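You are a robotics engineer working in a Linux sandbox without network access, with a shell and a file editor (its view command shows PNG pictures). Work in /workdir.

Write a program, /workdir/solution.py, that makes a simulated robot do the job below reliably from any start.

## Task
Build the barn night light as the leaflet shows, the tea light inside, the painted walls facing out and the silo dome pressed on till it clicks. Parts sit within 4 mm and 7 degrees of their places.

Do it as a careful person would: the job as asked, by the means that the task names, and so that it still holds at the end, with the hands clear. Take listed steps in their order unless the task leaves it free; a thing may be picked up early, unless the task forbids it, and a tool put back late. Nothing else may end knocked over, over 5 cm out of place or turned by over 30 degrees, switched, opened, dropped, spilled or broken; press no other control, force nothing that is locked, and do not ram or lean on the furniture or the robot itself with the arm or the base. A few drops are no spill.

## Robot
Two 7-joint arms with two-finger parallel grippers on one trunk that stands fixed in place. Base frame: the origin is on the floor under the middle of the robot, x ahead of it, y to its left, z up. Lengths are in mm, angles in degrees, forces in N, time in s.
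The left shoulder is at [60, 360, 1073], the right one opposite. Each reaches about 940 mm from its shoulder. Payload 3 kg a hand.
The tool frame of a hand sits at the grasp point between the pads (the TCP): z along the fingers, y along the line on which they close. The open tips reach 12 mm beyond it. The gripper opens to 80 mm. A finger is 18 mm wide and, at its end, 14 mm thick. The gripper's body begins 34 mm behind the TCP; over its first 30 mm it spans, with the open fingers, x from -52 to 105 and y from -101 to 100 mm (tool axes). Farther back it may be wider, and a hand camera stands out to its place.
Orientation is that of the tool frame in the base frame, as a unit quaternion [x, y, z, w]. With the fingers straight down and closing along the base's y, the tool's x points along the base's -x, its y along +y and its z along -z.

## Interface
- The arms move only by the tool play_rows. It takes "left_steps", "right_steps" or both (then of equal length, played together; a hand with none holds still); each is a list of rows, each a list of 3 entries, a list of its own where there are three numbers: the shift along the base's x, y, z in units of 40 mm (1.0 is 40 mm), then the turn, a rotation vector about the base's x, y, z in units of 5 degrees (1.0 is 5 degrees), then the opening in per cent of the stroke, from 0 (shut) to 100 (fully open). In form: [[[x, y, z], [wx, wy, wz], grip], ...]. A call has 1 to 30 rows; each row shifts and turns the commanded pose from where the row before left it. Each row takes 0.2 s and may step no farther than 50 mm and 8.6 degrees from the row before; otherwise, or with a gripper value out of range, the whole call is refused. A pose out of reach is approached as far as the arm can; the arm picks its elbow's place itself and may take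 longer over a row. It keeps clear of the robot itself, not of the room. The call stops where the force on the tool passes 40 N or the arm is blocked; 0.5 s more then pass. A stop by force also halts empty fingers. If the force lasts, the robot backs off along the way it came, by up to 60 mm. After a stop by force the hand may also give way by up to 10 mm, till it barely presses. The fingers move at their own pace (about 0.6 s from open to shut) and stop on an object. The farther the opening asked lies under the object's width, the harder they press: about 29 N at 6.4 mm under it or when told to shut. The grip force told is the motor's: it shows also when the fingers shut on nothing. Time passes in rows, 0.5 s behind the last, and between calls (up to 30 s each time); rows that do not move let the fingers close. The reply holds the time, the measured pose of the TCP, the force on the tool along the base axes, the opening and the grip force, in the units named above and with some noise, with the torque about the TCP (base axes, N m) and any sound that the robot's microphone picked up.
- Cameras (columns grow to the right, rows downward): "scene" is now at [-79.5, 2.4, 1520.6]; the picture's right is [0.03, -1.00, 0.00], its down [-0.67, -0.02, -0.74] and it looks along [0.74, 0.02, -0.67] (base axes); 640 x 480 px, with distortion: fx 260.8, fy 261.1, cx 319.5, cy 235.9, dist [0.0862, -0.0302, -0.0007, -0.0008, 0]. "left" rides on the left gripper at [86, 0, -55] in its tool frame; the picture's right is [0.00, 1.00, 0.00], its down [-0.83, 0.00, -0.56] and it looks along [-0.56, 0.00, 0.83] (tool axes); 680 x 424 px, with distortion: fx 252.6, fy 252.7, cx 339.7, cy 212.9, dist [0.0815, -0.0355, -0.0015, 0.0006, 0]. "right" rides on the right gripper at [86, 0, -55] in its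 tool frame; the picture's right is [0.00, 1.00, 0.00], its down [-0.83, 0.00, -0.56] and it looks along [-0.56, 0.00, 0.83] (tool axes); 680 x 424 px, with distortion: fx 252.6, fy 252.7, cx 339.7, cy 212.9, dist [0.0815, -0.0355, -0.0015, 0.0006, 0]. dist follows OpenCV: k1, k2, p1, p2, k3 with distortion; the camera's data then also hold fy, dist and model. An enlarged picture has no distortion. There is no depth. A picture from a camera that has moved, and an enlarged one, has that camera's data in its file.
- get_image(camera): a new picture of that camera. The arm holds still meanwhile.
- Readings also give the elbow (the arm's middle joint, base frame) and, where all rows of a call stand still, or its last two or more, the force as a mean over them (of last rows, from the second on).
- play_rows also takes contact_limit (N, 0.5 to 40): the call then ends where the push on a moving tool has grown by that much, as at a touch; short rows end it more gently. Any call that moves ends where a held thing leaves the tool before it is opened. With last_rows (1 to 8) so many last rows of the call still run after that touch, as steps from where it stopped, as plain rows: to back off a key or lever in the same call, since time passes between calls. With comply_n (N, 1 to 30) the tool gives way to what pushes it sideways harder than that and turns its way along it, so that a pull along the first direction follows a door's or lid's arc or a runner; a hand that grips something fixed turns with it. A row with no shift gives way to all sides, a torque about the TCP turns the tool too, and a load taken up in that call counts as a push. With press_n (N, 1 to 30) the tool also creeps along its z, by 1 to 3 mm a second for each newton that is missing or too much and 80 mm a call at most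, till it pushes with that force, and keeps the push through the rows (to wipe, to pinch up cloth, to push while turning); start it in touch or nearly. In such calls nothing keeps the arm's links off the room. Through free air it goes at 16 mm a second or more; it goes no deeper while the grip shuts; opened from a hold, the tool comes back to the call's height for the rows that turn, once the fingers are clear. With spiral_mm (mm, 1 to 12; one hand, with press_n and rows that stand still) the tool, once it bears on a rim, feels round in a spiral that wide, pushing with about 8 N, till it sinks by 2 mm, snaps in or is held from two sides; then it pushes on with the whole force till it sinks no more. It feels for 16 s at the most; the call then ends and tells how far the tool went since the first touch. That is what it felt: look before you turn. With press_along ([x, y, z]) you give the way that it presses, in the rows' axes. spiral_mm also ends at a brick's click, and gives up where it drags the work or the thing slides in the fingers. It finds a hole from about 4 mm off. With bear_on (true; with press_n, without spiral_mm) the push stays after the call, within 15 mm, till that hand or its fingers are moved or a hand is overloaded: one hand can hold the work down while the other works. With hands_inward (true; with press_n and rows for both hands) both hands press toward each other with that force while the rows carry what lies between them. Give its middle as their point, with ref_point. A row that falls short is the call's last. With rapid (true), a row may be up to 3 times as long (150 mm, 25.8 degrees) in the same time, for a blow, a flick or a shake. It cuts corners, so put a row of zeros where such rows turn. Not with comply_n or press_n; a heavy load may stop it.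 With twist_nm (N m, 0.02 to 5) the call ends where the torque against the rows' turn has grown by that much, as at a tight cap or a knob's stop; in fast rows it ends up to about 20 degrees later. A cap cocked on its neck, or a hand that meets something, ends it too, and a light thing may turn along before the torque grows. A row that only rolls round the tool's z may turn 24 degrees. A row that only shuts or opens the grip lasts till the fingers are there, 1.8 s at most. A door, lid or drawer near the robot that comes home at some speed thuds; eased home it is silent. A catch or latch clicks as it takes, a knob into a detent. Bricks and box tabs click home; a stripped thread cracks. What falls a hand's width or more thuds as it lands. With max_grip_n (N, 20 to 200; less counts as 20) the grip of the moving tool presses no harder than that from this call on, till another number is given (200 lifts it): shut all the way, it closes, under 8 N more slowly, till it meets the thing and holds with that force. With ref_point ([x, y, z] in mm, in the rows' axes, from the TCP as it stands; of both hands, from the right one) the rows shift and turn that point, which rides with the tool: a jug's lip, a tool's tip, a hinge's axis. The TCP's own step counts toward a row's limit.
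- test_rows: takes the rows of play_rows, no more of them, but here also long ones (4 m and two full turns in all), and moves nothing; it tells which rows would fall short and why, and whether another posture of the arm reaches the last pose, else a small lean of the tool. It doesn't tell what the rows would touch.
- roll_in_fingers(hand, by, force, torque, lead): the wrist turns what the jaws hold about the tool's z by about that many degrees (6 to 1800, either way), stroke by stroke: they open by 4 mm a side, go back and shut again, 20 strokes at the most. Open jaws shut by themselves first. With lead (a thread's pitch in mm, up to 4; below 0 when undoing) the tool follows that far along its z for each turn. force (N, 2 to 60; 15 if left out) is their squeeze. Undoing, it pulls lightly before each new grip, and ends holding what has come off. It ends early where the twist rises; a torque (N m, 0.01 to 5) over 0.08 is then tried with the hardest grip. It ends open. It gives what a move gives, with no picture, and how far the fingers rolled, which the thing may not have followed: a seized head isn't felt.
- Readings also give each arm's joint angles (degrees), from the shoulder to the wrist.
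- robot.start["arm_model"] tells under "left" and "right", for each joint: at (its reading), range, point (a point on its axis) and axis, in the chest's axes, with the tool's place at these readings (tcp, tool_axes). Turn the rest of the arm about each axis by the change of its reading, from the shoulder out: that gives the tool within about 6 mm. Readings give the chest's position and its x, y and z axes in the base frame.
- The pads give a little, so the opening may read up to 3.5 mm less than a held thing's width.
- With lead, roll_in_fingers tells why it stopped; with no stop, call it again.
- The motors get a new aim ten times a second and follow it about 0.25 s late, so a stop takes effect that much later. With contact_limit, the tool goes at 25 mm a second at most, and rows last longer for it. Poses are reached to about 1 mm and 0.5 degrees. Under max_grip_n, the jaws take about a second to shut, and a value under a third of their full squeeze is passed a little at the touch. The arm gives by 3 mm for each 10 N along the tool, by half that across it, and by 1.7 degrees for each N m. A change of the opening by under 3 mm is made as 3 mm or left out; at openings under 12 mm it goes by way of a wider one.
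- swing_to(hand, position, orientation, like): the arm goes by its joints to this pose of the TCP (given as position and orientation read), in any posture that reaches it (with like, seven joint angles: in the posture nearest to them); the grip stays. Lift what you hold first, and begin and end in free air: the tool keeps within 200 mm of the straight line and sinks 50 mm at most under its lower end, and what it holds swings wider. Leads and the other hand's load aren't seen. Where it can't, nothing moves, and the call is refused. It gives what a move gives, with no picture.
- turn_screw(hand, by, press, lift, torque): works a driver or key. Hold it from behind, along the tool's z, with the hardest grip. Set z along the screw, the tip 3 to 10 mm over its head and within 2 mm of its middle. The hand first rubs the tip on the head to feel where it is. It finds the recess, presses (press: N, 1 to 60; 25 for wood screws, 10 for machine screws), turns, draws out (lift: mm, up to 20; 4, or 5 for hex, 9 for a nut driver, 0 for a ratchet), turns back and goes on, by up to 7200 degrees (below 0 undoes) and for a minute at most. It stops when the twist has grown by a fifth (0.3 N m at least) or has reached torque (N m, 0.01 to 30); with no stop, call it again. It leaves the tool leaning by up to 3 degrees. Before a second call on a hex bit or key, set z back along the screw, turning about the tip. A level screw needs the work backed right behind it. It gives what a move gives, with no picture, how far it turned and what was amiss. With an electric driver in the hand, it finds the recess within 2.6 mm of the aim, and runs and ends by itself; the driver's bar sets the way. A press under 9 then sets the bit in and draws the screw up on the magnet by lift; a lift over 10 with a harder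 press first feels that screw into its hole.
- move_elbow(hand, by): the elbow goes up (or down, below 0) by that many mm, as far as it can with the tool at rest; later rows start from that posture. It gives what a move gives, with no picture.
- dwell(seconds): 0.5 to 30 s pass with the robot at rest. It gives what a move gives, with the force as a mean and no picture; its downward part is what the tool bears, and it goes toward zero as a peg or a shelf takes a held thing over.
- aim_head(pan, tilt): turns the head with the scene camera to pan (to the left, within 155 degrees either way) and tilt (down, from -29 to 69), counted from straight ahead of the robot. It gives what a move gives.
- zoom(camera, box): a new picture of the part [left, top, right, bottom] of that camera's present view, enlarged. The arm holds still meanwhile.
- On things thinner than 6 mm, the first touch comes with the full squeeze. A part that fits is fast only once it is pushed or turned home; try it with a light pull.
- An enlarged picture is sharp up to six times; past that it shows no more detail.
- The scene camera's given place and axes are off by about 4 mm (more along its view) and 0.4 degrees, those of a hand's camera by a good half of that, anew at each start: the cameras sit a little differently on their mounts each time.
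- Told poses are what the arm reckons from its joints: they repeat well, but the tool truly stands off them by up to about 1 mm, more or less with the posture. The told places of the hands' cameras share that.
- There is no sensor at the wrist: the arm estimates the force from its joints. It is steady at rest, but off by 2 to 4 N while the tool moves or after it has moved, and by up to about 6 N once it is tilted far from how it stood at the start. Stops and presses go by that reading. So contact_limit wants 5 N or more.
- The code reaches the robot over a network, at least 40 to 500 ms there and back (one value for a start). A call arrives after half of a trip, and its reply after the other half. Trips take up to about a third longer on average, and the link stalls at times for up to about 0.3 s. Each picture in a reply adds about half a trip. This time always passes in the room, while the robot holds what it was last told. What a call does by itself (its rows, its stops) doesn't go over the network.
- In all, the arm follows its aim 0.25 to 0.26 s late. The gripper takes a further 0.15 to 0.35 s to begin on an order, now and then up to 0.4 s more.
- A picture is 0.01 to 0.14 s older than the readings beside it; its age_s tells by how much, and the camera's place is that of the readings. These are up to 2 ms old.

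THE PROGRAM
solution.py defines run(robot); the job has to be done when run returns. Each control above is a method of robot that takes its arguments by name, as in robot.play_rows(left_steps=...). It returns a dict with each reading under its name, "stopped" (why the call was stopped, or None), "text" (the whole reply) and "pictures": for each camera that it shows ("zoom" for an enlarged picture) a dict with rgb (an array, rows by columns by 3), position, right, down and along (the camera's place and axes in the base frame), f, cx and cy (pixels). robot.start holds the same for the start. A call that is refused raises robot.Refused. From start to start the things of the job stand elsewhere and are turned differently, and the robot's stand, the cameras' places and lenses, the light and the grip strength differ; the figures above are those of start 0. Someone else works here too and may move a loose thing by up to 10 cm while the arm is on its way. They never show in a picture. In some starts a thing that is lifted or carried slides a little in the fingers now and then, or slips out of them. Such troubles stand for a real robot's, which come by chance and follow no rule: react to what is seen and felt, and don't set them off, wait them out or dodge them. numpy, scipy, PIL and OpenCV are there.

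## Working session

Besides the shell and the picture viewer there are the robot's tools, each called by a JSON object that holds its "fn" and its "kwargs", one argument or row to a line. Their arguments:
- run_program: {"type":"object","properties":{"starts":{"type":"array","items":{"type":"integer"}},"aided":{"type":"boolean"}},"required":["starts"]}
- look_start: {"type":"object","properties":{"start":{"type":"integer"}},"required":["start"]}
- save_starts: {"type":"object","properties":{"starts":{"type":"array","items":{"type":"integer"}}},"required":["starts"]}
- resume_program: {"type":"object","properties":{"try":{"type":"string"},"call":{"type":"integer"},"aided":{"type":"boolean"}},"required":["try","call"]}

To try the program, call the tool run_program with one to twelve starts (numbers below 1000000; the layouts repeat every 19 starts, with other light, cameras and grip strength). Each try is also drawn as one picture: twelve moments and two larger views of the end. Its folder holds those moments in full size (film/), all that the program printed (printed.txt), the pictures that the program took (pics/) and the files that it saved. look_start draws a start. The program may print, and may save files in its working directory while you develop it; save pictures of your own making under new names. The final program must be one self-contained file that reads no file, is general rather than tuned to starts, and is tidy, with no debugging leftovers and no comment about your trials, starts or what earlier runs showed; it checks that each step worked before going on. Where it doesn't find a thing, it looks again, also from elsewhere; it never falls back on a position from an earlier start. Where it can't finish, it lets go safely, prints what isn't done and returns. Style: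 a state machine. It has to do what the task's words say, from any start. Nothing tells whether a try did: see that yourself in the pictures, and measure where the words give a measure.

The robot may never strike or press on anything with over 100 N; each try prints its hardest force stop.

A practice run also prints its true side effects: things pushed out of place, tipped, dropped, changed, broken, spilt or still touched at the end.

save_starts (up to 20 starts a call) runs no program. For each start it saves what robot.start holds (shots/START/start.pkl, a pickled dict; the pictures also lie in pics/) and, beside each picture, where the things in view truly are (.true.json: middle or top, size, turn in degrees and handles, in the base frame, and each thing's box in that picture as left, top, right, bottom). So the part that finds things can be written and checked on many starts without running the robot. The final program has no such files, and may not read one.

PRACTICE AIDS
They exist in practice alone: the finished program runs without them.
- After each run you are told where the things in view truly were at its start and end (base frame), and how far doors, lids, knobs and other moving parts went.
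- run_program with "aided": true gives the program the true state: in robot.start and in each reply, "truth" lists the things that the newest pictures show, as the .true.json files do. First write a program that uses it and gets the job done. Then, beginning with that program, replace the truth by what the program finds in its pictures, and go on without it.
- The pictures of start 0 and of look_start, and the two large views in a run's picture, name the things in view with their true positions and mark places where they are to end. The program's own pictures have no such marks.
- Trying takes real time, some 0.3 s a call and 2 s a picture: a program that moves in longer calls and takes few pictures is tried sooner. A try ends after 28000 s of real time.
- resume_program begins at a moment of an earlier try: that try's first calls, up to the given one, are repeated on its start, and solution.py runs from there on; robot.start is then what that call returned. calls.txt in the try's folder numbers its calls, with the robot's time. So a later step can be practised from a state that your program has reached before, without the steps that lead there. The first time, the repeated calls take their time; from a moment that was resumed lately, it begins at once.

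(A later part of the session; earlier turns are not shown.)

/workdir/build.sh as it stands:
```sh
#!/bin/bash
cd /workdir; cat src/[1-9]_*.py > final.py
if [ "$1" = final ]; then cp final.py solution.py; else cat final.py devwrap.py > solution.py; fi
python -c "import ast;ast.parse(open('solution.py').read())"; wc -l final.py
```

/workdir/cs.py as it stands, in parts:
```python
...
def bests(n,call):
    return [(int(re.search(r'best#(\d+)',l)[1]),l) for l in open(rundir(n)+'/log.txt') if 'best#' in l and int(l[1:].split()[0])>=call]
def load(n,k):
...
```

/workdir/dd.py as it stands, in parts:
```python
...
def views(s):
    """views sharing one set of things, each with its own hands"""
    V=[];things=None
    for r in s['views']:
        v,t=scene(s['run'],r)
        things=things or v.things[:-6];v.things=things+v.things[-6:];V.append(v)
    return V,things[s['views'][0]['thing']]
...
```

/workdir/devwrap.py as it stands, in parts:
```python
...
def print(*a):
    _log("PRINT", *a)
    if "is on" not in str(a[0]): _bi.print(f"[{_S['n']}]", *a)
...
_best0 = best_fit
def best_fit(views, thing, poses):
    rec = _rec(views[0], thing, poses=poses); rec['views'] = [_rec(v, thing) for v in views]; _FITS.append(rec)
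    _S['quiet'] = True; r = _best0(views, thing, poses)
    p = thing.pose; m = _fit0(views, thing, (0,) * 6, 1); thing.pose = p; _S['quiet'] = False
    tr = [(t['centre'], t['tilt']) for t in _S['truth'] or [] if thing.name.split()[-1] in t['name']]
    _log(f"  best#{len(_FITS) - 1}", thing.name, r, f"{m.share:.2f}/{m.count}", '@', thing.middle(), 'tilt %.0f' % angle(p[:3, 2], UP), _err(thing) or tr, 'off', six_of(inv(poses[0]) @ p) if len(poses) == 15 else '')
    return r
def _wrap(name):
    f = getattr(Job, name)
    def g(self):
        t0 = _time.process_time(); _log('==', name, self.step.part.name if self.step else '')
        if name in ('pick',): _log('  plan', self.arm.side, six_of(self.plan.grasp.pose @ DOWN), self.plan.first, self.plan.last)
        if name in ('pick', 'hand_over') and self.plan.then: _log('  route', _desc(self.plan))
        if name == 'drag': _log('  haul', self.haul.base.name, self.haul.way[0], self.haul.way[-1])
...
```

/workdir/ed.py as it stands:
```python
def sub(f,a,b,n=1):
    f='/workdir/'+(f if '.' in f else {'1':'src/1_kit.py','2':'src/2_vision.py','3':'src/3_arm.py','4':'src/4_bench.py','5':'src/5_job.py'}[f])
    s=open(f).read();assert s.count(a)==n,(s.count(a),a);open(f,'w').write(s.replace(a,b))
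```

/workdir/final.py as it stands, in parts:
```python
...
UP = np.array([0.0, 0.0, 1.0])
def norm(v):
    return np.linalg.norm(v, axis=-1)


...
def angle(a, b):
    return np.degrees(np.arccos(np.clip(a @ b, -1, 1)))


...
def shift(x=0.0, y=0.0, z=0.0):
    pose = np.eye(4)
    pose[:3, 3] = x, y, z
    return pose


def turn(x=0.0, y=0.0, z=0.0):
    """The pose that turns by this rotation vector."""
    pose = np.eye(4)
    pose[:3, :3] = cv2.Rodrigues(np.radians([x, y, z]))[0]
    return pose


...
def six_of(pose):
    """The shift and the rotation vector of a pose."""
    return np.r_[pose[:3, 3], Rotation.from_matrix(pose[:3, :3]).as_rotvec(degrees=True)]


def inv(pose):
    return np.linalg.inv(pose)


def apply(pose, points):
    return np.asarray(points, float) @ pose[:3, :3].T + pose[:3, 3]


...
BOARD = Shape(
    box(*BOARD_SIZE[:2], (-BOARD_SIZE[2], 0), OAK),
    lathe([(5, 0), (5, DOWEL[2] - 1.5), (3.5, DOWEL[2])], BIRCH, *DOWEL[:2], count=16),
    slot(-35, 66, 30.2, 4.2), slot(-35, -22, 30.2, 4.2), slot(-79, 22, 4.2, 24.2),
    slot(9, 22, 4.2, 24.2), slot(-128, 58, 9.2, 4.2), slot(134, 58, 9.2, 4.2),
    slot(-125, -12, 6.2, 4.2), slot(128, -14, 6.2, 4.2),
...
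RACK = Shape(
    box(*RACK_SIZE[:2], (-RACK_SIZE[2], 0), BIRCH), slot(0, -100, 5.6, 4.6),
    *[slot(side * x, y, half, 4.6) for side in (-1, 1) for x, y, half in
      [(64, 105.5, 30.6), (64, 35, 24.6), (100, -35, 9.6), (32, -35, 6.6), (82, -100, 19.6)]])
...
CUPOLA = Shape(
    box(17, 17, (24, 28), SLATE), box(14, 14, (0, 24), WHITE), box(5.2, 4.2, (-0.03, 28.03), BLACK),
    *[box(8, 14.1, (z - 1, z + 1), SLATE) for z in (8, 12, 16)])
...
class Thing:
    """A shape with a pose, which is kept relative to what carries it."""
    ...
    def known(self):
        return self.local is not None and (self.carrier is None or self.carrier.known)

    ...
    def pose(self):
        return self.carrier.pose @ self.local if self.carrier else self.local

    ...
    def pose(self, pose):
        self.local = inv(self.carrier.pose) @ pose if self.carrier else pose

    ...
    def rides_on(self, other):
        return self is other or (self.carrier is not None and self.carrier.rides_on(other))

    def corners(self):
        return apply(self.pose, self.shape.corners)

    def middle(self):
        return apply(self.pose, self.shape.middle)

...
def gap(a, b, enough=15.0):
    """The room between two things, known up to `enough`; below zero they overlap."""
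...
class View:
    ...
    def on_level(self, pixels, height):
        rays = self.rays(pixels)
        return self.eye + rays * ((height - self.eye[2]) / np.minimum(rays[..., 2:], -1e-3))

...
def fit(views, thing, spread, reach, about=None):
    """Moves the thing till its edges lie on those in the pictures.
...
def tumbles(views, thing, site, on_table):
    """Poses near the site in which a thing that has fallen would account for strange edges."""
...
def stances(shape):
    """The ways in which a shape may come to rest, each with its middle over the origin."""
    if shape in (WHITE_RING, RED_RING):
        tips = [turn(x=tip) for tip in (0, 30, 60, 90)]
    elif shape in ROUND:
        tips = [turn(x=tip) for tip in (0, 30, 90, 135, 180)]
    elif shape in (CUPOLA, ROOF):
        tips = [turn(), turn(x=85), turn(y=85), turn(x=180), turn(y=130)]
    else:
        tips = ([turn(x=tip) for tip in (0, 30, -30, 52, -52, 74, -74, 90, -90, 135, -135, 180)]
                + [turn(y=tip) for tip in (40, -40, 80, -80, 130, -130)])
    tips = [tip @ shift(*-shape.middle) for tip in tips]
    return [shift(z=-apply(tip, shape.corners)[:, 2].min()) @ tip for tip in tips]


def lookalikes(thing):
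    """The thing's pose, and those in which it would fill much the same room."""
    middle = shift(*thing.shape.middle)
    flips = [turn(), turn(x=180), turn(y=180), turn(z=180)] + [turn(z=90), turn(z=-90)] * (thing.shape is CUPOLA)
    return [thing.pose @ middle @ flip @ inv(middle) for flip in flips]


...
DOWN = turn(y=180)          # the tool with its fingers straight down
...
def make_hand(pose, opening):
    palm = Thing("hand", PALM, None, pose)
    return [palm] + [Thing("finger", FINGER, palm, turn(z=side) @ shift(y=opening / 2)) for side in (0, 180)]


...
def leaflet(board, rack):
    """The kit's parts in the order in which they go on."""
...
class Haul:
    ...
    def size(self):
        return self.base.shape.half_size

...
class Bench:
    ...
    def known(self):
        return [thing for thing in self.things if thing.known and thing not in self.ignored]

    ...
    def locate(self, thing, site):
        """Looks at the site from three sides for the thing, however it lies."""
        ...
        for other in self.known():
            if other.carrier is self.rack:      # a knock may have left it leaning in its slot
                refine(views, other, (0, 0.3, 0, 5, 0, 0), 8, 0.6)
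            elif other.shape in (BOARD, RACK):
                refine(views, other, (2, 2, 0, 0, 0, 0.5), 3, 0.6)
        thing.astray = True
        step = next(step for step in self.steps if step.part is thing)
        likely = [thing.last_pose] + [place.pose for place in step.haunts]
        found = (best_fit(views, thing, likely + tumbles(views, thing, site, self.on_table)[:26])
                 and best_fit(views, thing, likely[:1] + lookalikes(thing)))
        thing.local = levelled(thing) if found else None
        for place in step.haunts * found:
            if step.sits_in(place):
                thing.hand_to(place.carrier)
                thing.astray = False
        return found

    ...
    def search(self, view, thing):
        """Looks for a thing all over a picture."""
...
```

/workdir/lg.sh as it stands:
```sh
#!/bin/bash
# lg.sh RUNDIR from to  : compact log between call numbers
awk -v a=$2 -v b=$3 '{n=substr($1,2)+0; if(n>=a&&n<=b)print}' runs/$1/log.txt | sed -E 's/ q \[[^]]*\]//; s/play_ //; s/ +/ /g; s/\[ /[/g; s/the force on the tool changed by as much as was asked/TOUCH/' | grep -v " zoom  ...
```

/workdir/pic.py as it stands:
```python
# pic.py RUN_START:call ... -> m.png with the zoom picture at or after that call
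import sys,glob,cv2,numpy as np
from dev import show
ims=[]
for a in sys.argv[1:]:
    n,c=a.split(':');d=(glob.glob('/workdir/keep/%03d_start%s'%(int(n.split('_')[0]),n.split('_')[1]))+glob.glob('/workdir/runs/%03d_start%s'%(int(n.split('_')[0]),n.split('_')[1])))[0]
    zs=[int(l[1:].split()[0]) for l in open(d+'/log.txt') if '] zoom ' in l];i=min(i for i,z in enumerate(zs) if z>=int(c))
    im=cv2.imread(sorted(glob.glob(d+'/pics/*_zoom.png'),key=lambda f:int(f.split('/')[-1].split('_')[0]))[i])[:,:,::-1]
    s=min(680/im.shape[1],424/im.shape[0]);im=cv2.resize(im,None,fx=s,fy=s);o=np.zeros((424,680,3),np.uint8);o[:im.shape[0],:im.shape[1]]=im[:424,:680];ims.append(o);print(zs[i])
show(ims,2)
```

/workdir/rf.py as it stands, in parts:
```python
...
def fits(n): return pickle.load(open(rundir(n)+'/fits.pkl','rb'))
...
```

```bash
cd /workdir && export OMP_NUM_THREADS=1; python pic.py 28_54:275 28_58:180 28_58:333 28_60:224 28_62:894 28_65:407; cat cs.py
```

```text
275
181
333
224
894
407
# cases from injection runs: case('23_2',686) -> first successful (or k-th) best# after that call
import rf,re,time
from rf import *
cv2.setNumThreads(1)
_F={}
class RB:
    start=pickle.load(open('shots/0/start.pkl','rb'))
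def bests(n,call):
    return [(int(re.search(r'best#(\d+)',l)[1]),l) for l in open(rundir(n)+'/log.txt') if 'best#' in l and int(l[1:].split()[0])>=call]
def load(n,k):
    if n not in _F: _F[n]=fits(n)
    rec=_F[n][k];b=Bench(RB());b.front_edge=[0,545];V=[]
    for r in rec['views']:
        v,_=scene(n,r);hands=v.things[-6:];v.things=b.things+hands;V.append(v)
    for t,(c,l) in zip(b.things,rec['state']): t.carrier=None if c is None else V[0].things[c];t.local=l
    part=b.things[rec['thing']];step=[x for x in b.steps if x.part is part][0]
    for a in b.arms: a.palm.pose=a.rest
    return b,V,part,step,rec
def case(n,call,k=None):
    B=bests(n,call);i=([i for i,l in B if 'True' in l and 'true-err' in l][0] if k is None else B[k][0])
    b,V,part,step,rec=load(n,i);part.astray=True
    ok=best_fit(V,part,rec['poses']);part.local=levelled(part) if ok else None
    return b,V,part,step,rec
def crop(v,c,mm=200,px=330):
    c=np.array(c,float);p=v.project(c);k=px/(mm*v.focal/norm(c-v.eye))
    return cv2.warpAffine(v.rgb.astype(np.uint8),np.array([[k,0,px/2-k*p[0]],[0,k,px/2-k*p[1]]]),(px,px))
if __name__=='__main__':
    ims=[]
    for a in sys.argv[1:]:
        n,c,*xyz=a.split(':');B=bests(n,int(c));i=B[0][0] if xyz else [i for i,l in B if 'true-err' in l][0]
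        b,V,part,step,rec=load(n,i)
        c=eval(xyz[0]) if xyz else [float(x) for x in re.search(r'@ \[(.*?)\]',dict(B)[i])[1].split()]
        V.sort(key=lambda v:norm((v.project(np.array(c))-v.size/2)/v.size))
        for v in V[:2]:
            im=crop(v,c);cv2.putText(im,a[:12]+' '+part.name,(2,14),0,.5,(0,255,0),1,cv2.LINE_AA);ims.append(im)
    show(ims,6 if len(ims)>8 else 4)
```

View /workdir/m.png

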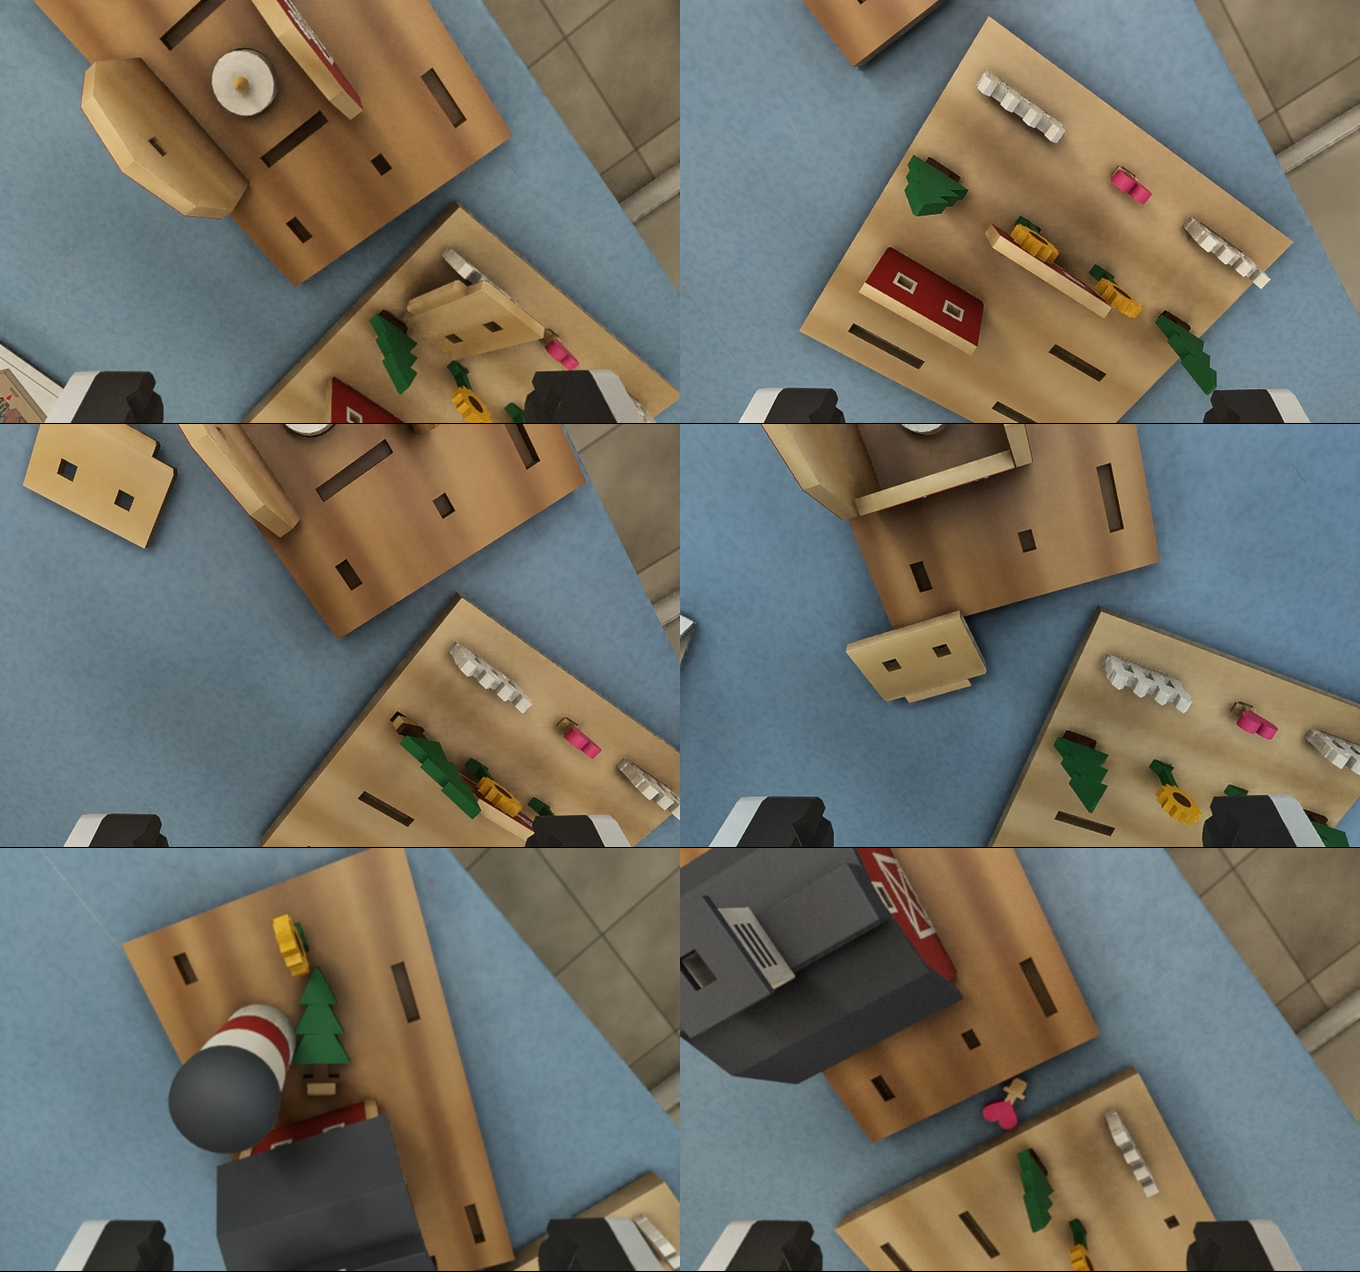

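```bash
cd /workdir && export OMP_NUM_THREADS=1; for a in 56:374 56:857 57:738 63:683; do s=${a%:*}; c=${a#*:}; ./lg.sh 028_start$s $((c-4)) $((c-1)) 130 | grep -v fit; grep "fit#.* \(rack\|board\)" runs/028_start$s/log.txt | awk -v c=$c '{n=substr($1,2)+0; if(n>c&&n<c+8)print}' | cut -d@ -f2 | cut -c1-34; done; python tq.py 28_65:399 28_60:216 28_58:325 28_62:886
```

```text
[370 849] l 2 [0 0 0] -> [624.1, 398.7, 785.9] F [-1.1, -1.2, -0.5] o 7.3 g 41.9 
[371 851] l 6 [0. 0.3 14.3] -> [624.1, 398.5, 799.5] F [0.2, -1.9, -1.6] o 7.3 g 42.2 
[372 852] l 6 [0. -0.1 72.2] -> [623.4, 398.3, 872.0] F [0.5, -0.5, -1.4] o 7.3 g 42.2 
[373 854] l 4 [-4.36 -4.7 0. ] -> [619.4, 393.4, 872.1] F [0.7, -1.1, -1.2] o 11.2 g 0.0 
[373 854] SLIP heart tool-frame [46.68 -111.23 255.51] at [510.0, 445.0, 599.0] tilt 55 yaw -161.0
 [662.12  88.75 762.  ] -89.8 true
 [722.16 394.03 758.  ] -92.5 
[853 2446] l 6 [0.2 -0.2 14.1] -> [628.7, 481.4, 798.3] F [-0.8, -0.2, -0.5] o 54.8 g 41.7 
[854 2448] l 7 [0. 0.3 114.9] -> [628.7, 481.8, 913.2] F [-0.1, -0.6, -0.9] o 54.8 g 42.0 
[855 2450] l 6 [-5.1 -69.6 -0.1] -> [623.7, 411.4, 912.6] F [0.5, 0.0, 0.7] o 54.8 g 42.2 
[856 2451] odd {'heard': 'thud'}
[856 2451] l 4 [-1.94 -26.6 0. ] -> [621.3, 385.5, 912.8] F [-0.7, 0.3, 1.0] o 58.7 g 0.0 heard: thud
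[856 2451] SLIP right fence tool-frame [12.37 -182.39 124.6 ] at [597.0, 204.0, 776.0] tilt 0 yaw -90.0
 [662.21  88.77 762.  ] -89.7 true
 [722.22 394.14 758.  ] -92.5 
[734 1816] l 2 [0 0 0] -> [635.6, 459.4, 784.8] F [2.5, -0.4, 5.8] o 54.7 g 31.9 
[735 1818] l 6 [0. 0.2 14.1] -> [635.9, 459.2, 798.8] F [1.5, -0.7, 0.3] o 54.7 g 31.8 
[736 1820] l 7 [0.2 -0.2 106.4] -> [635.7, 459.5, 905.2] F [0.7, -0.3, 1.9] o 54.7 g 32.2 
[737 1822] odd {'heard': 'thud, thud'}
[737 1822] l 4 [3.51 -7.97 0. ] -> [639.3, 451.2, 905.0] F [-0.5, 0.3, 2.7] o 58.8 g 0.0 heard: thud, thud
[737 1822] SLIP right fence tool-frame [-15.95 -265.28 115.77] at [613.0, 187.0, 776.0] tilt 0 yaw -98.0
 [662.27  63.06 762.  ] -97.7 true
 [719.99 362.14 758.  ] -98.9 
[679 1661] l 2 [0 0 0] -> [622.3, 299.9, 789.4] F [0.1, -1.2, -0.5] o 8.1 g 39.3 
[680 1663] l 6 [0.1 -0.1 14. ] -> [622.1, 300.1, 803.7] F [0.9, -0.4, -3.2] o 8.1 g 39.0 
[681 1665] l 7 [-0.3 0.2 115.2] -> [622.4, 299.7, 918.7] F [1.7, -1.6, -2.9] o 8.1 g 38.7 
[682 1666] odd {'heard': 'thud, thud'}
[682 1666] l 4 [-4.34 -9.81 0. ] -> [617.6, 290.7, 918.3] F [1.7, -1.2, -2.3] o 11.1 g 0.1 heard: thud, thud
[682 1666] SLIP left fence tool-frame [-206.11 -5.84 62.4 ] at [625.0, 462.0, 772.0] tilt 0 yaw -91.0
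 [653.02  72.94 762.  ] -88.8 true
 [723.26 378.07 758.  ] -90.9 
28_65:399 heart err 1.3 tilt 90/90 23s | [] haul [ 0. 60.  0.] | [] STUCK 84s
28_60:216 right wall err 1.4 tilt 67/67 20s | [] haul [-40.  60.   0.] | [] STUCK 21s
28_58:325 right wall err 0.9 tilt 90/90 24s | [] STUCK 25s
28_62:886 right pine err 0.5 tilt 90/90 17s | [] STUCK 26s
```

```bash
cd /workdir && export OMP_NUM_THREADS=1; grep "best#" runs/028_start54/log.txt | awk '{n=substr($1,2)+0; if(n>267&&n<400)print}' | cut -c1-130; echo; grep "best#" runs/028_start58/log.txt | awk '{n=substr($1,2)+0; if(n>172&&n<320)print}' | cut -c1-150; grep -n "PALM\|FINGER\|^WALL\|def gap" -A3 src/1_kit.py | head -60
```

```text
[280 638]   best#227 left wall True 0.70/385 @ [537.73  99.15 774.11] tilt 78 [([660.0, 291.0, 783.0], 90), ([768.0, 322.0, 780.0]
[280 638]   best#228 left wall True 0.71/372 @ [537.54  96.75 773.39] tilt 77 [([660.0, 291.0, 783.0], 90), ([768.0, 322.0, 780.0]
[287 685]   best#239 left wall False 0.09/880 @ [537.54  96.75 773.39] tilt 77 [([660.0, 291.0, 783.0], 90), ([768.0, 322.0, 780.0
[294 717]   best#250 left wall False 0.01/74 @ [537.54  96.75 773.39] tilt 77 [([660.0, 291.0, 783.0], 90), ([768.0, 322.0, 780.0]
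[301 761]   best#261 left wall False 0.05/1068 @ [537.54  96.75 773.39] tilt 77 [([660.0, 291.0, 783.0], 90), ([768.0, 322.0, 780.
[308 794]   best#272 left wall False 0.00/0 @ [537.54  96.75 773.39] tilt 77 [([660.0, 291.0, 783.0], 90), ([768.0, 322.0, 780.0],
[315 837]   best#283 left wall False 0.00/0 @ [537.54  96.75 773.39] tilt 77 [([660.0, 291.0, 783.0], 90), ([768.0, 322.0, 780.0],
[322 878]   best#294 left wall False 0.00/0 @ [537.54  96.75 773.39] tilt 77 [([660.0, 291.0, 783.0], 90), ([768.0, 322.0, 780.0],
[332 923]   best#305 left wall False 0.17/54 @ [537.54  96.75 773.39] tilt 77 [([660.0, 291.0, 783.0], 90), ([768.0, 322.0, 780.0]
[340 953]   best#316 left wall True 0.70/237 @ [796.3  487.86 748.63] tilt 91 [([660.0, 291.0, 783.0], 90), ([768.0, 322.0, 780.0]
[340 953]   best#317 left wall False 0.00/0 @ [537.54  96.75 773.39] tilt 77 [([660.0, 291.0, 783.0], 90), ([768.0, 322.0, 780.0],
[350 1001]   best#328 left wall False 0.00/0 @ [537.54  96.75 773.39] tilt 77 [([660.0, 291.0, 783.0], 90), ([768.0, 322.0, 780.0]
[358 1036]   best#339 left wall False 0.00/0 @ [537.54  96.75 773.39] tilt 77 [([660.0, 291.0, 783.0], 90), ([768.0, 322.0, 780.0]
[365 1064]   best#350 left wall False 0.00/0 @ [537.54  96.75 773.39] tilt 77 [([660.0, 291.0, 783.0], 90), ([768.0, 322.0, 780.0]
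[372 1093]   best#361 left wall False 0.00/0 @ [537.54  96.75 773.39] tilt 77 [([660.0, 291.0, 783.0], 90), ([768.0, 322.0, 780.0]
[379 1122]   best#372 left wall False 0.00/0 @ [537.54  96.75 773.39] tilt 77 [([660.0, 291.0, 783.0], 90), ([768.0, 322.0, 780.0]
[391 1161]   best#391 left wall False 0.10/872 @ [537.54  96.75 773.39] tilt 77 [([660.0, 291.0, 783.0], 90), ([768.0, 322.0, 780.

[185 384]   best#137 left wall False 0.08/780 @ [730.56 327.23 909.79] tilt 0 [([725.0, 340.0, 789.0], 16), ([798.0, 311.0, 780.0], 0)] off 
[193 430]   best#148 left wall False 0.09/740 @ [730.56 327.23 909.79] tilt 0 [([725.0, 340.0, 789.0], 16), ([798.0, 311.0, 780.0], 0)] off 
[200 477]   best#159 left wall False 0.32/342 @ [730.56 327.23 909.79] tilt 0 [([725.0, 340.0, 789.0], 16), ([798.0, 311.0, 780.0], 0)] off 
[207 513]   best#170 left wall False 0.00/0 @ [730.56 327.23 909.79] tilt 0 [([725.0, 340.0, 789.0], 16), ([798.0, 311.0, 780.0], 0)] off 
[214 555]   best#181 left wall True 0.60/592 @ [648.39 695.7  748.  ] tilt 99 [([725.0, 340.0, 789.0], 16), ([798.0, 311.0, 780.0], 0)] off 
[214 555]   best#182 left wall False 0.00/0 @ [730.56 327.23 909.79] tilt 0 [([725.0, 340.0, 789.0], 16), ([798.0, 311.0, 780.0], 0)] off 
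[221 591]   best#193 left wall False 0.00/0 @ [730.56 327.23 909.79] tilt 0 [([725.0, 340.0, 789.0], 16), ([798.0, 311.0, 780.0], 0)] off 
[228 626]   best#204 left wall False 0.00/0 @ [730.56 327.23 909.79] tilt 0 [([725.0, 340.0, 789.0], 16), ([798.0, 311.0, 780.0], 0)] off 
[237 660]   best#215 left wall False 0.00/0 @ [730.56 327.23 909.79] tilt 0 [([725.0, 340.0, 789.0], 16), ([798.0, 311.0, 780.0], 0)] off 
[245 697]   best#226 left wall False 0.00/0 @ [730.56 327.23 909.79] tilt 0 [([725.0, 340.0, 789.0], 16), ([798.0, 311.0, 780.0], 0)] off 
[252 723]   best#237 left wall False 0.00/0 @ [730.56 327.23 909.79] tilt 0 [([725.0, 340.0, 789.0], 16), ([798.0, 311.0, 780.0], 0)] off 
[259 753]   best#248 left wall False 0.00/0 @ [730.56 327.23 909.79] tilt 0 [([725.0, 340.0, 789.0], 16), ([798.0, 311.0, 780.0], 0)] off 
[266 787]   best#259 left wall False 0.00/0 @ [730.56 327.23 909.79] tilt 0 [([725.0, 340.0, 789.0], 16), ([798.0, 311.0, 780.0], 0)] off 
[273 814]   best#270 left wall False 0.00/0 @ [730.56 327.23 909.79] tilt 0 [([725.0, 340.0, 789.0], 16), ([798.0, 311.0, 780.0], 0)] off 
[283 846]   best#289 left wall True 0.63/891 @ [719.72 338.31 787.42] tilt 6 true-err [-5.28 -1.69 -1.58] -0.2 tilt 16 off 
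[283 846]   best#290 left wall True 0.69/936 @ [722.81 339.13 788.3 ] tilt 12 true-err [-2.19 -0.87 -0.7 ] -0.2 tilt 16 off 
[301 909]   best#311 left wall True 0.94/887 @ [724.9  340.23 788.99] tilt 16 true-err [-0.1   0.23 -0.01] -0.4 tilt 16 off 
[301 909]   best#312 left wall True 0.94/887 @ [724.9  340.23 788.99] tilt 16 true-err [-0.1   0.23 -0.01] -0.4 tilt 16 off 
218:WALL_OUTLINE = mirrored((37.5, 0), (39.5, 4), (39.5, 54))
219:WALL = Shape(plate(WALL_OUTLINE, BIRCH), peg(24, 0, -TAB), paint(WALL_OUTLINE, RED),
220-             *window(-18, 32), *window(18, 32))
221-PINE = Shape(
222-    peg(9, 0, -TAB), box(12, 4, (0, 4), BROWN), box(5, 4, (4, 14), BROWN),
--
254:PALM = Shape(
255-    plate(mirrored((22, -34), (31, -42), (31, -104)), WHITE, (-101, 101)),
256-    box((-52, -31), 17, (-80, -42), WHITE), plate([(31, -92), (31, -76), (75, -58), (75, -75)], BLACK, (-13, 13)),
257-    box((73, 105), 13, (-82, -47), BLACK), lathe([(48, -104), (48, -260)], WHITE, count=8))
258:FINGER = Shape(
259-    plate(mirrored((9, -5.5), (9, 9), (6, 12)), BLACK, (0, 8.5)),
260-    plate(mirrored((9, -5.5), (9, 9), (6, 12)), STEEL, (8.5, 14)),
261-    (np.array([(x, y, z) for x in (-10, 10) for y, z in
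--
315:def gap(a, b, enough=15.0):
316-    """The room between two things, known up to `enough`; below zero they overlap."""
317-    room = enough
318-    if norm(a.middle() - b.middle()) < a.shape.radius + b.shape.radius + enough:
```

```bash
cd /workdir && export OMP_NUM_THREADS=1; cat > hard.py <<'E'
# collect locate calls whose part was in view and that were not solved well
from cs import *
out=[];tot=0
for d in sorted(glob.glob('keep/02[3-9]_*')+glob.glob('keep/03*')):
    n=str(int(d[5:8]))+'_'+d.split('start')[1]
    try: F=fits(n)
    except Exception: continue
    B=bests(n,0);last={}
    for i,l in B: last[l.split()[0]]=(last.get(l.split()[0],(i,))[0],l)
    seen=[]
    for i,l in last.values():
        rec=F[i]
        if len(rec['poses'])==15 or not rec['views'][0]['truth']: continue
        name=re.search(r'best#\d+ (.*?) (True|False) (\S+)/',l);kind=name[1].split()[-1]
        sites=[]
        for r in rec['views']:
            ray=r['camera'][:3,:3]@np.r_[(np.array([340,212])-r['c'])/r['f'],1];sites.append(r['camera'][:3,3]+ray*(755-r['camera'][2,3])/ray[2])
        site=np.mean(sites,0)
        board,rack=Thing('board',BOARD),Thing('rack',RACK);things=[board,rack]+[s.part for s in leaflet(board,rack)]+make_hand(DOWN,0)+make_hand(DOWN,0)
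        for t,(c,lo) in zip(things,rec['state']): t.carrier=None if c is None else things[c];t.local=lo
        c=[q for r in rec['views'] for q in r['truth'] if kind in q['name'] and q['centre'][2]>700 and all(norm(t.middle()-q['centre'])>6 for k,t in enumerate(things[:-6]) if t.known and k!=rec['thing'])]
        c=[q for q in c if norm((site-q['centre'])[:2])<130]
        if not c: continue
        q=min(c,key=lambda q:norm(site-q['centre']));tot+=1
        at=np.array([float(x) for x in re.search(r'@ \[(.*?)\]',l)[1].split()]);t=float(re.search(r'\] tilt (\d+)',l)[1])
        if name[2]=='True' and norm(at-q['centre'])<2.6 and min(abs(t-q['tilt']),abs(180-t-q['tilt']) if kind=='ring' else 99)<3.5: continue
        out.append((n,i,q));print(len(out)-1,n,l.split()[0],name[1],name[2],name[3],'d%.0f'%norm((site-q['centre'])[:2]),q['centre'],q['tilt'],'err %.0f t%.0f'%(norm(at-q['centre']),t))
print(tot);pickle.dump(out,open('data/hard.pkl','wb'))
E
python hard.py
```

```text
0 23_11 [207 back gable True 0.60 d125 [692.0, 240.0, 766.0] 90 err 4 t86
1 23_2 [349 right wall False 0.06 d14 [673.0, 41.0, 802.0] 47 err 108 t0
2 23_2 [357 right wall False 0.04 d83 [673.0, 41.0, 802.0] 47 err 108 t0
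3 23_2 [411 right wall False 0.22 d125 [673.0, 41.0, 802.0] 47 err 132 t87
4 23_2 [469 right wall False 0.23 d125 [673.0, 41.0, 802.0] 47 err 132 t87
5 23_2 [477 right wall False 0.25 d83 [673.0, 41.0, 802.0] 47 err 132 t87
6 23_2 [505 right wall False 0.34 d130 [673.0, 41.0, 802.0] 47 err 137 t84
7 23_5 [160 back gable False 0.02 d42 [790.0, 286.0, 803.0] 99 err 137 t0
8 23_5 [168 back gable False 0.02 d20 [790.0, 286.0, 803.0] 99 err 137 t0
9 23_5 [317 right wall True 0.80 d25 [704.0, 361.0, 762.0] 90 err 127 t90
10 23_5 [325 right wall True 0.84 d4 [703.0, 489.0, 762.0] 90 err 128 t89
11 23_6 [925 right fence False 0.15 d104 [621.0, 331.0, 781.0] 180 err 162 t0
12 23_6 [933 right fence False 0.15 d27 [621.0, 331.0, 781.0] 180 err 162 t0
13 23_6 [1034 right fence False 0.15 d104 [621.0, 331.0, 781.0] 180 err 162 t0
14 23_6 [1042 right fence False 0.12 d27 [621.0, 331.0, 781.0] 180 err 162 t0
15 23_9 [198 left wall True 0.67 d94 [710.0, 181.0, 793.0] 180 err 5 t1
16 23_9 [205 left wall True 0.71 d5 [710.0, 181.0, 793.0] 180 err 8 t1
17 23_9 [223 left wall True 0.70 d5 [710.0, 181.0, 793.0] 180 err 6 t1
18 23_9 [242 left wall True 0.71 d3 [710.0, 181.0, 793.0] 180 err 7 t0
19 23_9 [261 left wall True 0.68 d4 [710.0, 181.0, 793.0] 180 err 6 t1
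20 27_50 [270 cupola True 0.89 d109 [624.0, -429.0, 755.0] 176 err 1 t180
21 27_50 [278 cupola True 0.85 d5 [624.0, -429.0, 755.0] 176 err 1 t180
22 28_54 [280 left wall True 0.71 d91 [660.0, 291.0, 783.0] 90 err 230 t77
23 28_54 [294 left wall False 0.01 d43 [660.0, 291.0, 783.0] 90 err 230 t77
24 28_54 [419 left wall False 0.00 d43 [660.0, 291.0, 783.0] 90 err 230 t77
25 28_54 [927 left fence False 0.27 d5 [634.0, 280.0, 774.0] 13 err 2 t8
26 28_54 [935 left fence False 0.28 d28 [634.0, 280.0, 774.0] 13 err 2 t8
27 28_54 [1028 left fence False 0.27 d5 [634.0, 280.0, 774.0] 13 err 2 t8
28 28_54 [1036 left fence False 0.26 d28 [634.0, 280.0, 774.0] 13 err 2 t8
29 28_54 [1146 right fence True 0.82 d51 [634.0, 280.0, 774.0] 13 err 129 t90
30 28_58 [185 left wall False 0.08 d10 [725.0, 340.0, 789.0] 16 err 122 t0
31 28_58 [193 left wall False 0.09 d83 [725.0, 340.0, 789.0] 16 err 122 t0
32 28_58 [200 left wall False 0.32 d111 [725.0, 340.0, 789.0] 16 err 122 t0
33 28_58 [283 left wall True 0.69 d10 [725.0, 340.0, 789.0] 16 err 2 t12
34 28_61 [294 cupola True 0.87 d16 [659.0, -250.0, 754.0] 0 err 3 t1
309
```

```bash
cd /workdir && export OMP_NUM_THREADS=1; ./build.sh >/dev/null; cat > th.py <<'E'
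# locate on the hard cases of hard.py
from cs import *
import multiprocessing as mp
H=pickle.load(open('data/hard.pkl','rb'))
def prep(k):
    n,i,q=H[k];b,V,part,step,rec=load(n,i);it=iter(V*9);part.last_pose=rec['poses'][0]
    b.rest=b.travel=lambda *a,**k:None;b.look=lambda *a:next(it)
    return b,V,part,q,np.mean([v.on_level(v.size[None]/2.,755)[0,:2] for v in V],0)
def one(k):
    b,V,part,q,site=prep(k);t0=time.time()
    if not b.locate(part,site): return f'{k} {H[k][0]} {part.name} not found {time.time()-t0:.0f}s'
    P=part.pose;m=fit(V,part,(.01,)*6,1);part.pose=P
    return f"{k} {H[k][0]} {part.name} {m.share:.2f}/{m.count} err {norm(part.middle()-q['centre']):.1f} tilt {angle(P[:3,2],UP):.0f}/{q['tilt']} {time.time()-t0:.0f}s"
if __name__=='__main__':
    with mp.Pool(2) as P:
        for r in P.imap(one,[int(a) for a in sys.argv[1:]] or [0,1,2,7,8,11,12,15,16,22,23,30,31,32,33],1): print(r,flush=True)
E
python th.py
```

```text
0 23_11 back gable not found 21s
1 23_2 right wall 0.85/1328 err 1.2 tilt 47/47 20s
2 23_2 right wall 0.80/1151 err 1.2 tilt 47/47 14s
7 23_5 back gable 0.84/1575 err 1.6 tilt 99/99 23s
8 23_5 back gable not found 22s
11 23_6 right fence 0.80/896 err 0.4 tilt 180/180 29s
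12 23_6 right fence 0.80/887 err 0.2 tilt 180/180 22s
15 23_9 left wall 0.80/1235 err 1.1 tilt 180/180 20s
16 23_9 left wall 0.87/1280 err 0.8 tilt 180/180 20s
22 28_54 left wall not found 26s
23 28_54 left wall not found 23s
30 28_58 left wall 0.73/879 err 2.2 tilt 12/16 32s
31 28_58 left wall not found 29s
32 28_58 left wall 0.91/993 err 0.8 tilt 16/16 24s
33 28_58 left wall 0.93/924 err 0.3 tilt 16/16 34s
```

```bash
cd /workdir && export OMP_NUM_THREADS=1; cat > t23.py <<'E'
from th import *
def dense(shape):
    tips=[turn(x=a)@turn(y=b) for a in range(-90,91,18) for b in np.linspace(0,360,max(round(15*np.cos(np.radians(a))),1),endpoint=False)]
    tips=[tip@shift(*-shape.middle) for tip in tips]
    return [shift(z=-apply(tip,shape.corners)[:,2].min())@tip for tip in tips]
def two(k):
    b,V,part,q,site=prep(k);out=''
    bf=rf.best_fit;rf.best_fit=lambda *a:False;tb=rf.tumbles;rf.tumbles=lambda *a:[];b.locate(part,site);rf.best_fit=bf;rf.tumbles=tb
    s0=rf.stances
    for st in (s0,dense):
        rf.stances=st;t0=time.time();C=tumbles(V,part,np.append(site,755),b.on_table);t1=time.time()
        near=[(r,p) for r,p in enumerate(C) if norm(apply(p,part.shape.middle)-q['centre'])<14 and min(abs(angle(p[:3,2],UP)-t) for t in (q['tilt'],180-q['tilt']))<25][:6]
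        out+=f'\n{k} {len(st(part.shape))} {t1-t0:.0f}s '
        for r,p in near:
            part.pose=p;m=fit(V,part,(4,4,5,10,10,8),6,shift(*part.middle()))
            out+=f"| r{r} {m.share:.2f}/{m.count} e{norm(part.middle()-q['centre']):.0f} t{angle(part.pose[:3,2],UP):.0f} "
        part.local=None
    rf.stances=s0
    return out
if __name__=='__main__':
    with mp.Pool(2) as P:
        for r in P.imap(two,[0,8,22,23,30,31],1): print(r,flush=True)
E
python t23.py
```

```text
0 18 18s | r0 0.11/1862 e5 t86 | r1 0.60/906 e4 t86 | r10 0.60/906 e4 t86 | r14 0.11/1852 e5 t86 | r37 0.29/731 e2 t75 | r40 0.19/791 e6 t97 
0 97 76s | r0 0.11/1859 e5 t86 | r2 0.62/888 e2 t90 | r4 0.08/1650 e7 t101 | r5 0.11/1862 e5 t86 | r7 0.09/1211 e6 t72 | r8 0.60/909 e4 t86 

8 18 14s | r0 0.60/1490 e2 t92 | r3 0.41/1477 e5 t75 | r4 0.53/1516 e2 t88 | r10 0.41/1472 e2 t80 | r13 0.41/1506 e3 t82 | r19 0.35/1392 e5 t74 
8 97 62s | r1 0.32/1129 e13 t81 | r2 0.33/1112 e13 t80 | r5 0.51/1481 e2 t80 | r9 0.81/1548 e2 t99 | r10 0.28/1455 e19 t77 | r24 0.16/1735 e14 t80 

22 18 16s | r1 0.12/1123 e9 t80 | r6 0.31/641 e5 t84 
22 97 93s | r0 0.19/1407 e4 t86 | r1 0.85/863 e1 t90 | r2 0.19/1410 e1 t90 | r5 0.86/849 e1 t90 | r7 0.19/1384 e6 t95 | r12 0.15/1382 e7 t96 

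23 18 13s | r2 0.16/1385 e5 t87 | r5 0.16/1373 e5 t86 | r21 0.41/919 e8 t88 | r24 0.40/917 e7 t87 | r46 0.11/1375 e3 t69 | r49 0.23/763 e12 t84 
23 97 73s | r0 0.23/1573 e2 t90 | r1 0.51/1059 e4 t90 | r2 0.23/1582 e2 t89 | r4 0.17/1486 e3 t88 | r5 0.45/911 e6 t100 | r7 0.14/1491 e9 t90 

30 18 23s | r2 0.25/852 e10 t23 | r3 0.23/890 e7 t26 | r6 0.57/861 e5 t8 | r9 0.45/961 e6 t31 | r11 0.45/934 e7 t31 | r12 0.41/937 e6 t173 
30 97 112s | r21 0.63/1166 e1 t16 | r22 0.63/1165 e1 t16 | r29 0.31/1215 e6 t165 | r30 0.93/828 e1 t16 | r31 0.93/828 e1 t16 | r32 0.29/1246 e6 t164 

31 18 20s | r0 0.38/896 e9 t175 | r1 0.56/1323 e1 t16 | r3 0.44/1024 e3 t26 | r6 0.46/921 e12 t6 | r7 0.34/1122 e13 t173 
31 97 97s | r0 0.56/1321 e1 t16 | r1 0.91/966 e0 t16 | r2 0.37/1413 e9 t165 | r3 0.46/909 e5 t161 | r5 0.25/842 e12 t169 | r9 0.45/881 e12 t176 
```

```bash
cd /workdir && export OMP_NUM_THREADS=1 PYTHONPATH=/workdir; cat ed.py; python - <<'E'
from ed import sub
sub('2','''def best_fit(views, thing, poses):
    """Fits the thing freely from each of the poses and keeps the best. Of equals, the nearest to the first wins."""
    best, best_score = None, 20
    others = np.array([other.middle() for other in views[0].things if other.known and not other.rides_on(thing)])
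    for thing.pose in poses:
        match = fit(views, thing, (4, 4, 5, 10, 10, 8), 6, shift(*thing.middle()))
        score = (match.share - 0.4) * match.count * (1 - norm(six_of(inv(poses[0]) @ thing.pose)[3:]) / 1800)
        plausible = match.count > 4 * thing.shape.radius and norm(others - thing.middle()).min() > 7
        if score > best_score and match.good(0.6) and plausible:
            best, best_score = thing.pose, score
    thing.pose = poses[0] if best is None else best
    return best is not None
''','''def best_fit(views, thing, poses, rounds=0):
    """Fits the thing freely from each of the poses and keeps the best. Of equals, the nearest to the first wins.

    Each further round starts from all about the most promising fit that has not had its round yet.
    """
    others = np.array([other.middle() for other in views[0].things if other.known and not other.rides_on(thing)])
    fits, centres, starts = [], [], poses
    while starts:
        for thing.pose in starts:
            match = fit(views, thing, (4, 4, 5, 10, 10, 8), 6, shift(*thing.middle()))
            score = (match.share - 0.35) * match.count * (1 - norm(six_of(inv(poses[0]) @ thing.pose)[3:]) / 1800)
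            if match.count > 4 * thing.shape.radius and norm(others - thing.middle()).min() > 7:
                fits.append((score, match, thing.pose))
        fits.sort(key=lambda trial: -trial[0])
        fresh = [pose for _, _, pose in fits if all(norm(six_of(inv(pose) @ centre)) > 6 for centre in centres)]
        if not fresh or len(centres) == rounds or (fits[0][1].good(0.75) and fresh[0] is not fits[0][2]):
            break
        centres.append(fresh[0])
        starts = lookalikes(thing.shape, fresh[0])
    good = [pose for _, match, pose in fits if match.good(0.6)]
    thing.pose = (good or poses)[0]
    return bool(good)
''')
sub('2','''def lookalikes(thing):
    """The thing's pose, and those in which it would fill much the same room."""
    middle = shift(*thing.shape.middle)
    flips = [turn(), turn(x=180), turn(y=180), turn(z=180)] + [turn(z=90), turn(z=-90)] * (thing.shape is CUPOLA)
    return [thing.pose @ middle @ flip @ inv(middle) for flip in flips]
''','''def lookalikes(shape, pose):
    """Other poses in which the shape would fill much the same room."""
    flips = [turn(*by * axis) for by in (180, -16, 16) for axis in np.eye(3)]
    flips += [turn(z=90), turn(z=-90)] * (shape is CUPOLA)
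    return [pose @ shift(*shape.middle) @ flip @ shift(*-shape.middle) for flip in flips]
''')
sub('2','''                + [turn(y=tip) for tip in (40, -40, 80, -80, 130, -130)])''','''                + [turn(y=tip) for tip in (40, -40, 80, -80, 130, -130)]
                + [turn(y=roll) @ turn(x=tip) for roll in (35, -35) for tip in (90, -90)])''')
sub('4','''        found = (best_fit(views, thing, likely + tumbles(views, thing, site, self.on_table)[:26])
                 and best_fit(views, thing, likely[:1] + lookalikes(thing)))
''','''        found = best_fit(views, thing, likely + tumbles(views, thing, site, self.on_table)[:26], rounds=6)
''')
E
sed -i 's/^def best_fit(views, thing, poses):/def best_fit(views, thing, poses, rounds=0):/; s/r = _best0(views, thing, poses)/r = _best0(views, thing, poses, rounds)/' devwrap.py; ./build.sh; python th.py
```

```text
def sub(f,a,b,n=1):
    f='/workdir/'+(f if '.' in f else {'1':'src/1_kit.py','2':'src/2_vision.py','3':'src/3_arm.py','4':'src/4_bench.py','5':'src/5_job.py'}[f])
    s=open(f).read();assert s.count(a)==n,(s.count(a),a);open(f,'w').write(s.replace(a,b))
1998 final.pyTraceback (most recent call last):
  File "/workdir/th.py", line 2, in <module>
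    from cs import *
  File "/workdir/cs.py", line 2, in <module>
    import rf,re,time
  File "/workdir/rf.py", line 3, in <module>
    from dev import show
  File "/workdir/dev.py", line 1, in <module>
    import json,numpy as np,cv2
ModuleNotFoundError: No module named 'cv2'
```

```bash
cd /workdir && export OMP_NUM_THREADS=1; python th.py
```

```text
0 23_11 back gable 0.55/951 err 5.4 tilt 86/90 34s
1 23_2 right wall 0.85/1328 err 1.2 tilt 47/47 27s
2 23_2 right wall 0.80/1151 err 1.2 tilt 47/47 20s
7 23_5 back gable 0.84/1575 err 1.6 tilt 99/99 31s
8 23_5 back gable 0.81/1555 err 1.6 tilt 99/99 28s
11 23_6 right fence 0.80/896 err 0.4 tilt 180/180 31s
12 23_6 right fence 0.80/887 err 0.2 tilt 180/180 24s
15 23_9 left wall 0.80/1235 err 1.1 tilt 180/180 18s
16 23_9 left wall 0.87/1280 err 0.8 tilt 180/180 17s
22 28_54 left wall 0.85/863 err 0.9 tilt 90/90 30s
23 28_54 left wall 0.81/1027 err 0.6 tilt 90/90 24s
30 28_58 left wall 0.93/826 err 0.2 tilt 16/16 40s
31 28_58 left wall 0.91/963 err 0.4 tilt 16/16 39s
32 28_58 left wall 0.94/996 err 0.6 tilt 16/16 31s
33 28_58 left wall 0.93/923 err 0.3 tilt 16/16 37s
```

```bash
cd /workdir && export OMP_NUM_THREADS=1; cat > tf.py <<'E'
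# false positives: locate where the part isn't
from cs import *
import multiprocessing as mp
C=[(n,i) for n,a,z in [('28_54',281,380),('28_58',201,275),('28_56',374,480),('28_57',738,850)] for i,l in bests(n,a) if int(l[1:].split()[0])<z and 'False' in l]
def one(c):
    b,V,part,step,rec=load(*c);it=iter(V*9);part.last_pose=rec['poses'][0]
    b.rest=b.travel=lambda *a,**k:None;b.look=lambda *a:next(it);t0=time.time()
    site=np.mean([v.on_level(v.size[None]/2.,755)[0,:2] for v in V],0)
    if not b.locate(part,site): return
    P=part.pose;m=fit(V,part,(.01,)*6,1);part.pose=P
    return f"{c} {part.name} {m.share:.2f}/{m.count}/{m.least:.2f} at {part.middle()} site {site} low {part.corners()[:,2].min():.0f} gap {min(gap(part,t) for t in b.known() if t is not part):.0f} {time.time()-t0:.0f}s"
if __name__=='__main__':
    print(len(C))
    with mp.Pool(2) as P:
        for r in P.imap(one,C,1):
            if r: print(r,flush=True)
E
(python tf.py > data/tf.txt 2>&1; python tl.py > data/tl.txt 2>&1) & sleep 570; cat data/tf.txt
```

```text
50
('28_54', 250) left wall 0.81/1027/0.78 at [659.97 290.84 783.57] site [619.24 304.2 ] low 758 gap -2 28s
('28_54', 294) left wall 0.95/354/0.89 at [660.17 291.4  783.87] site [619.85 504.35] low 758 gap -2 25s
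('28_54', 317) left wall 0.78/230/0.62 at [796.72 487.73 744.13] site [799.65 504.26] low 730 gap -9 31s
('28_58', 215) left wall 0.67/198/0.25 at [704.57  54.06 785.8 ] site [ 799.59 -104.59] low 740 gap -11 25s
('28_58', 237) left wall 0.78/247/0.72 at [ 666.5  -115.59  753.8 ] site [ 799.75 -303.77] low 731 gap -11 14s
('28_58', 248) left wall 0.48/189/0.16 at [676.07 -97.59 750.22] site [ 619.86 -304.06] low 732 gap -11 19s
('28_58', 270) left wall 0.65/324/0.26 at [ 624.45 -727.81  734.71] site [ 619.81 -504.45] low 725 gap 15 15s
```

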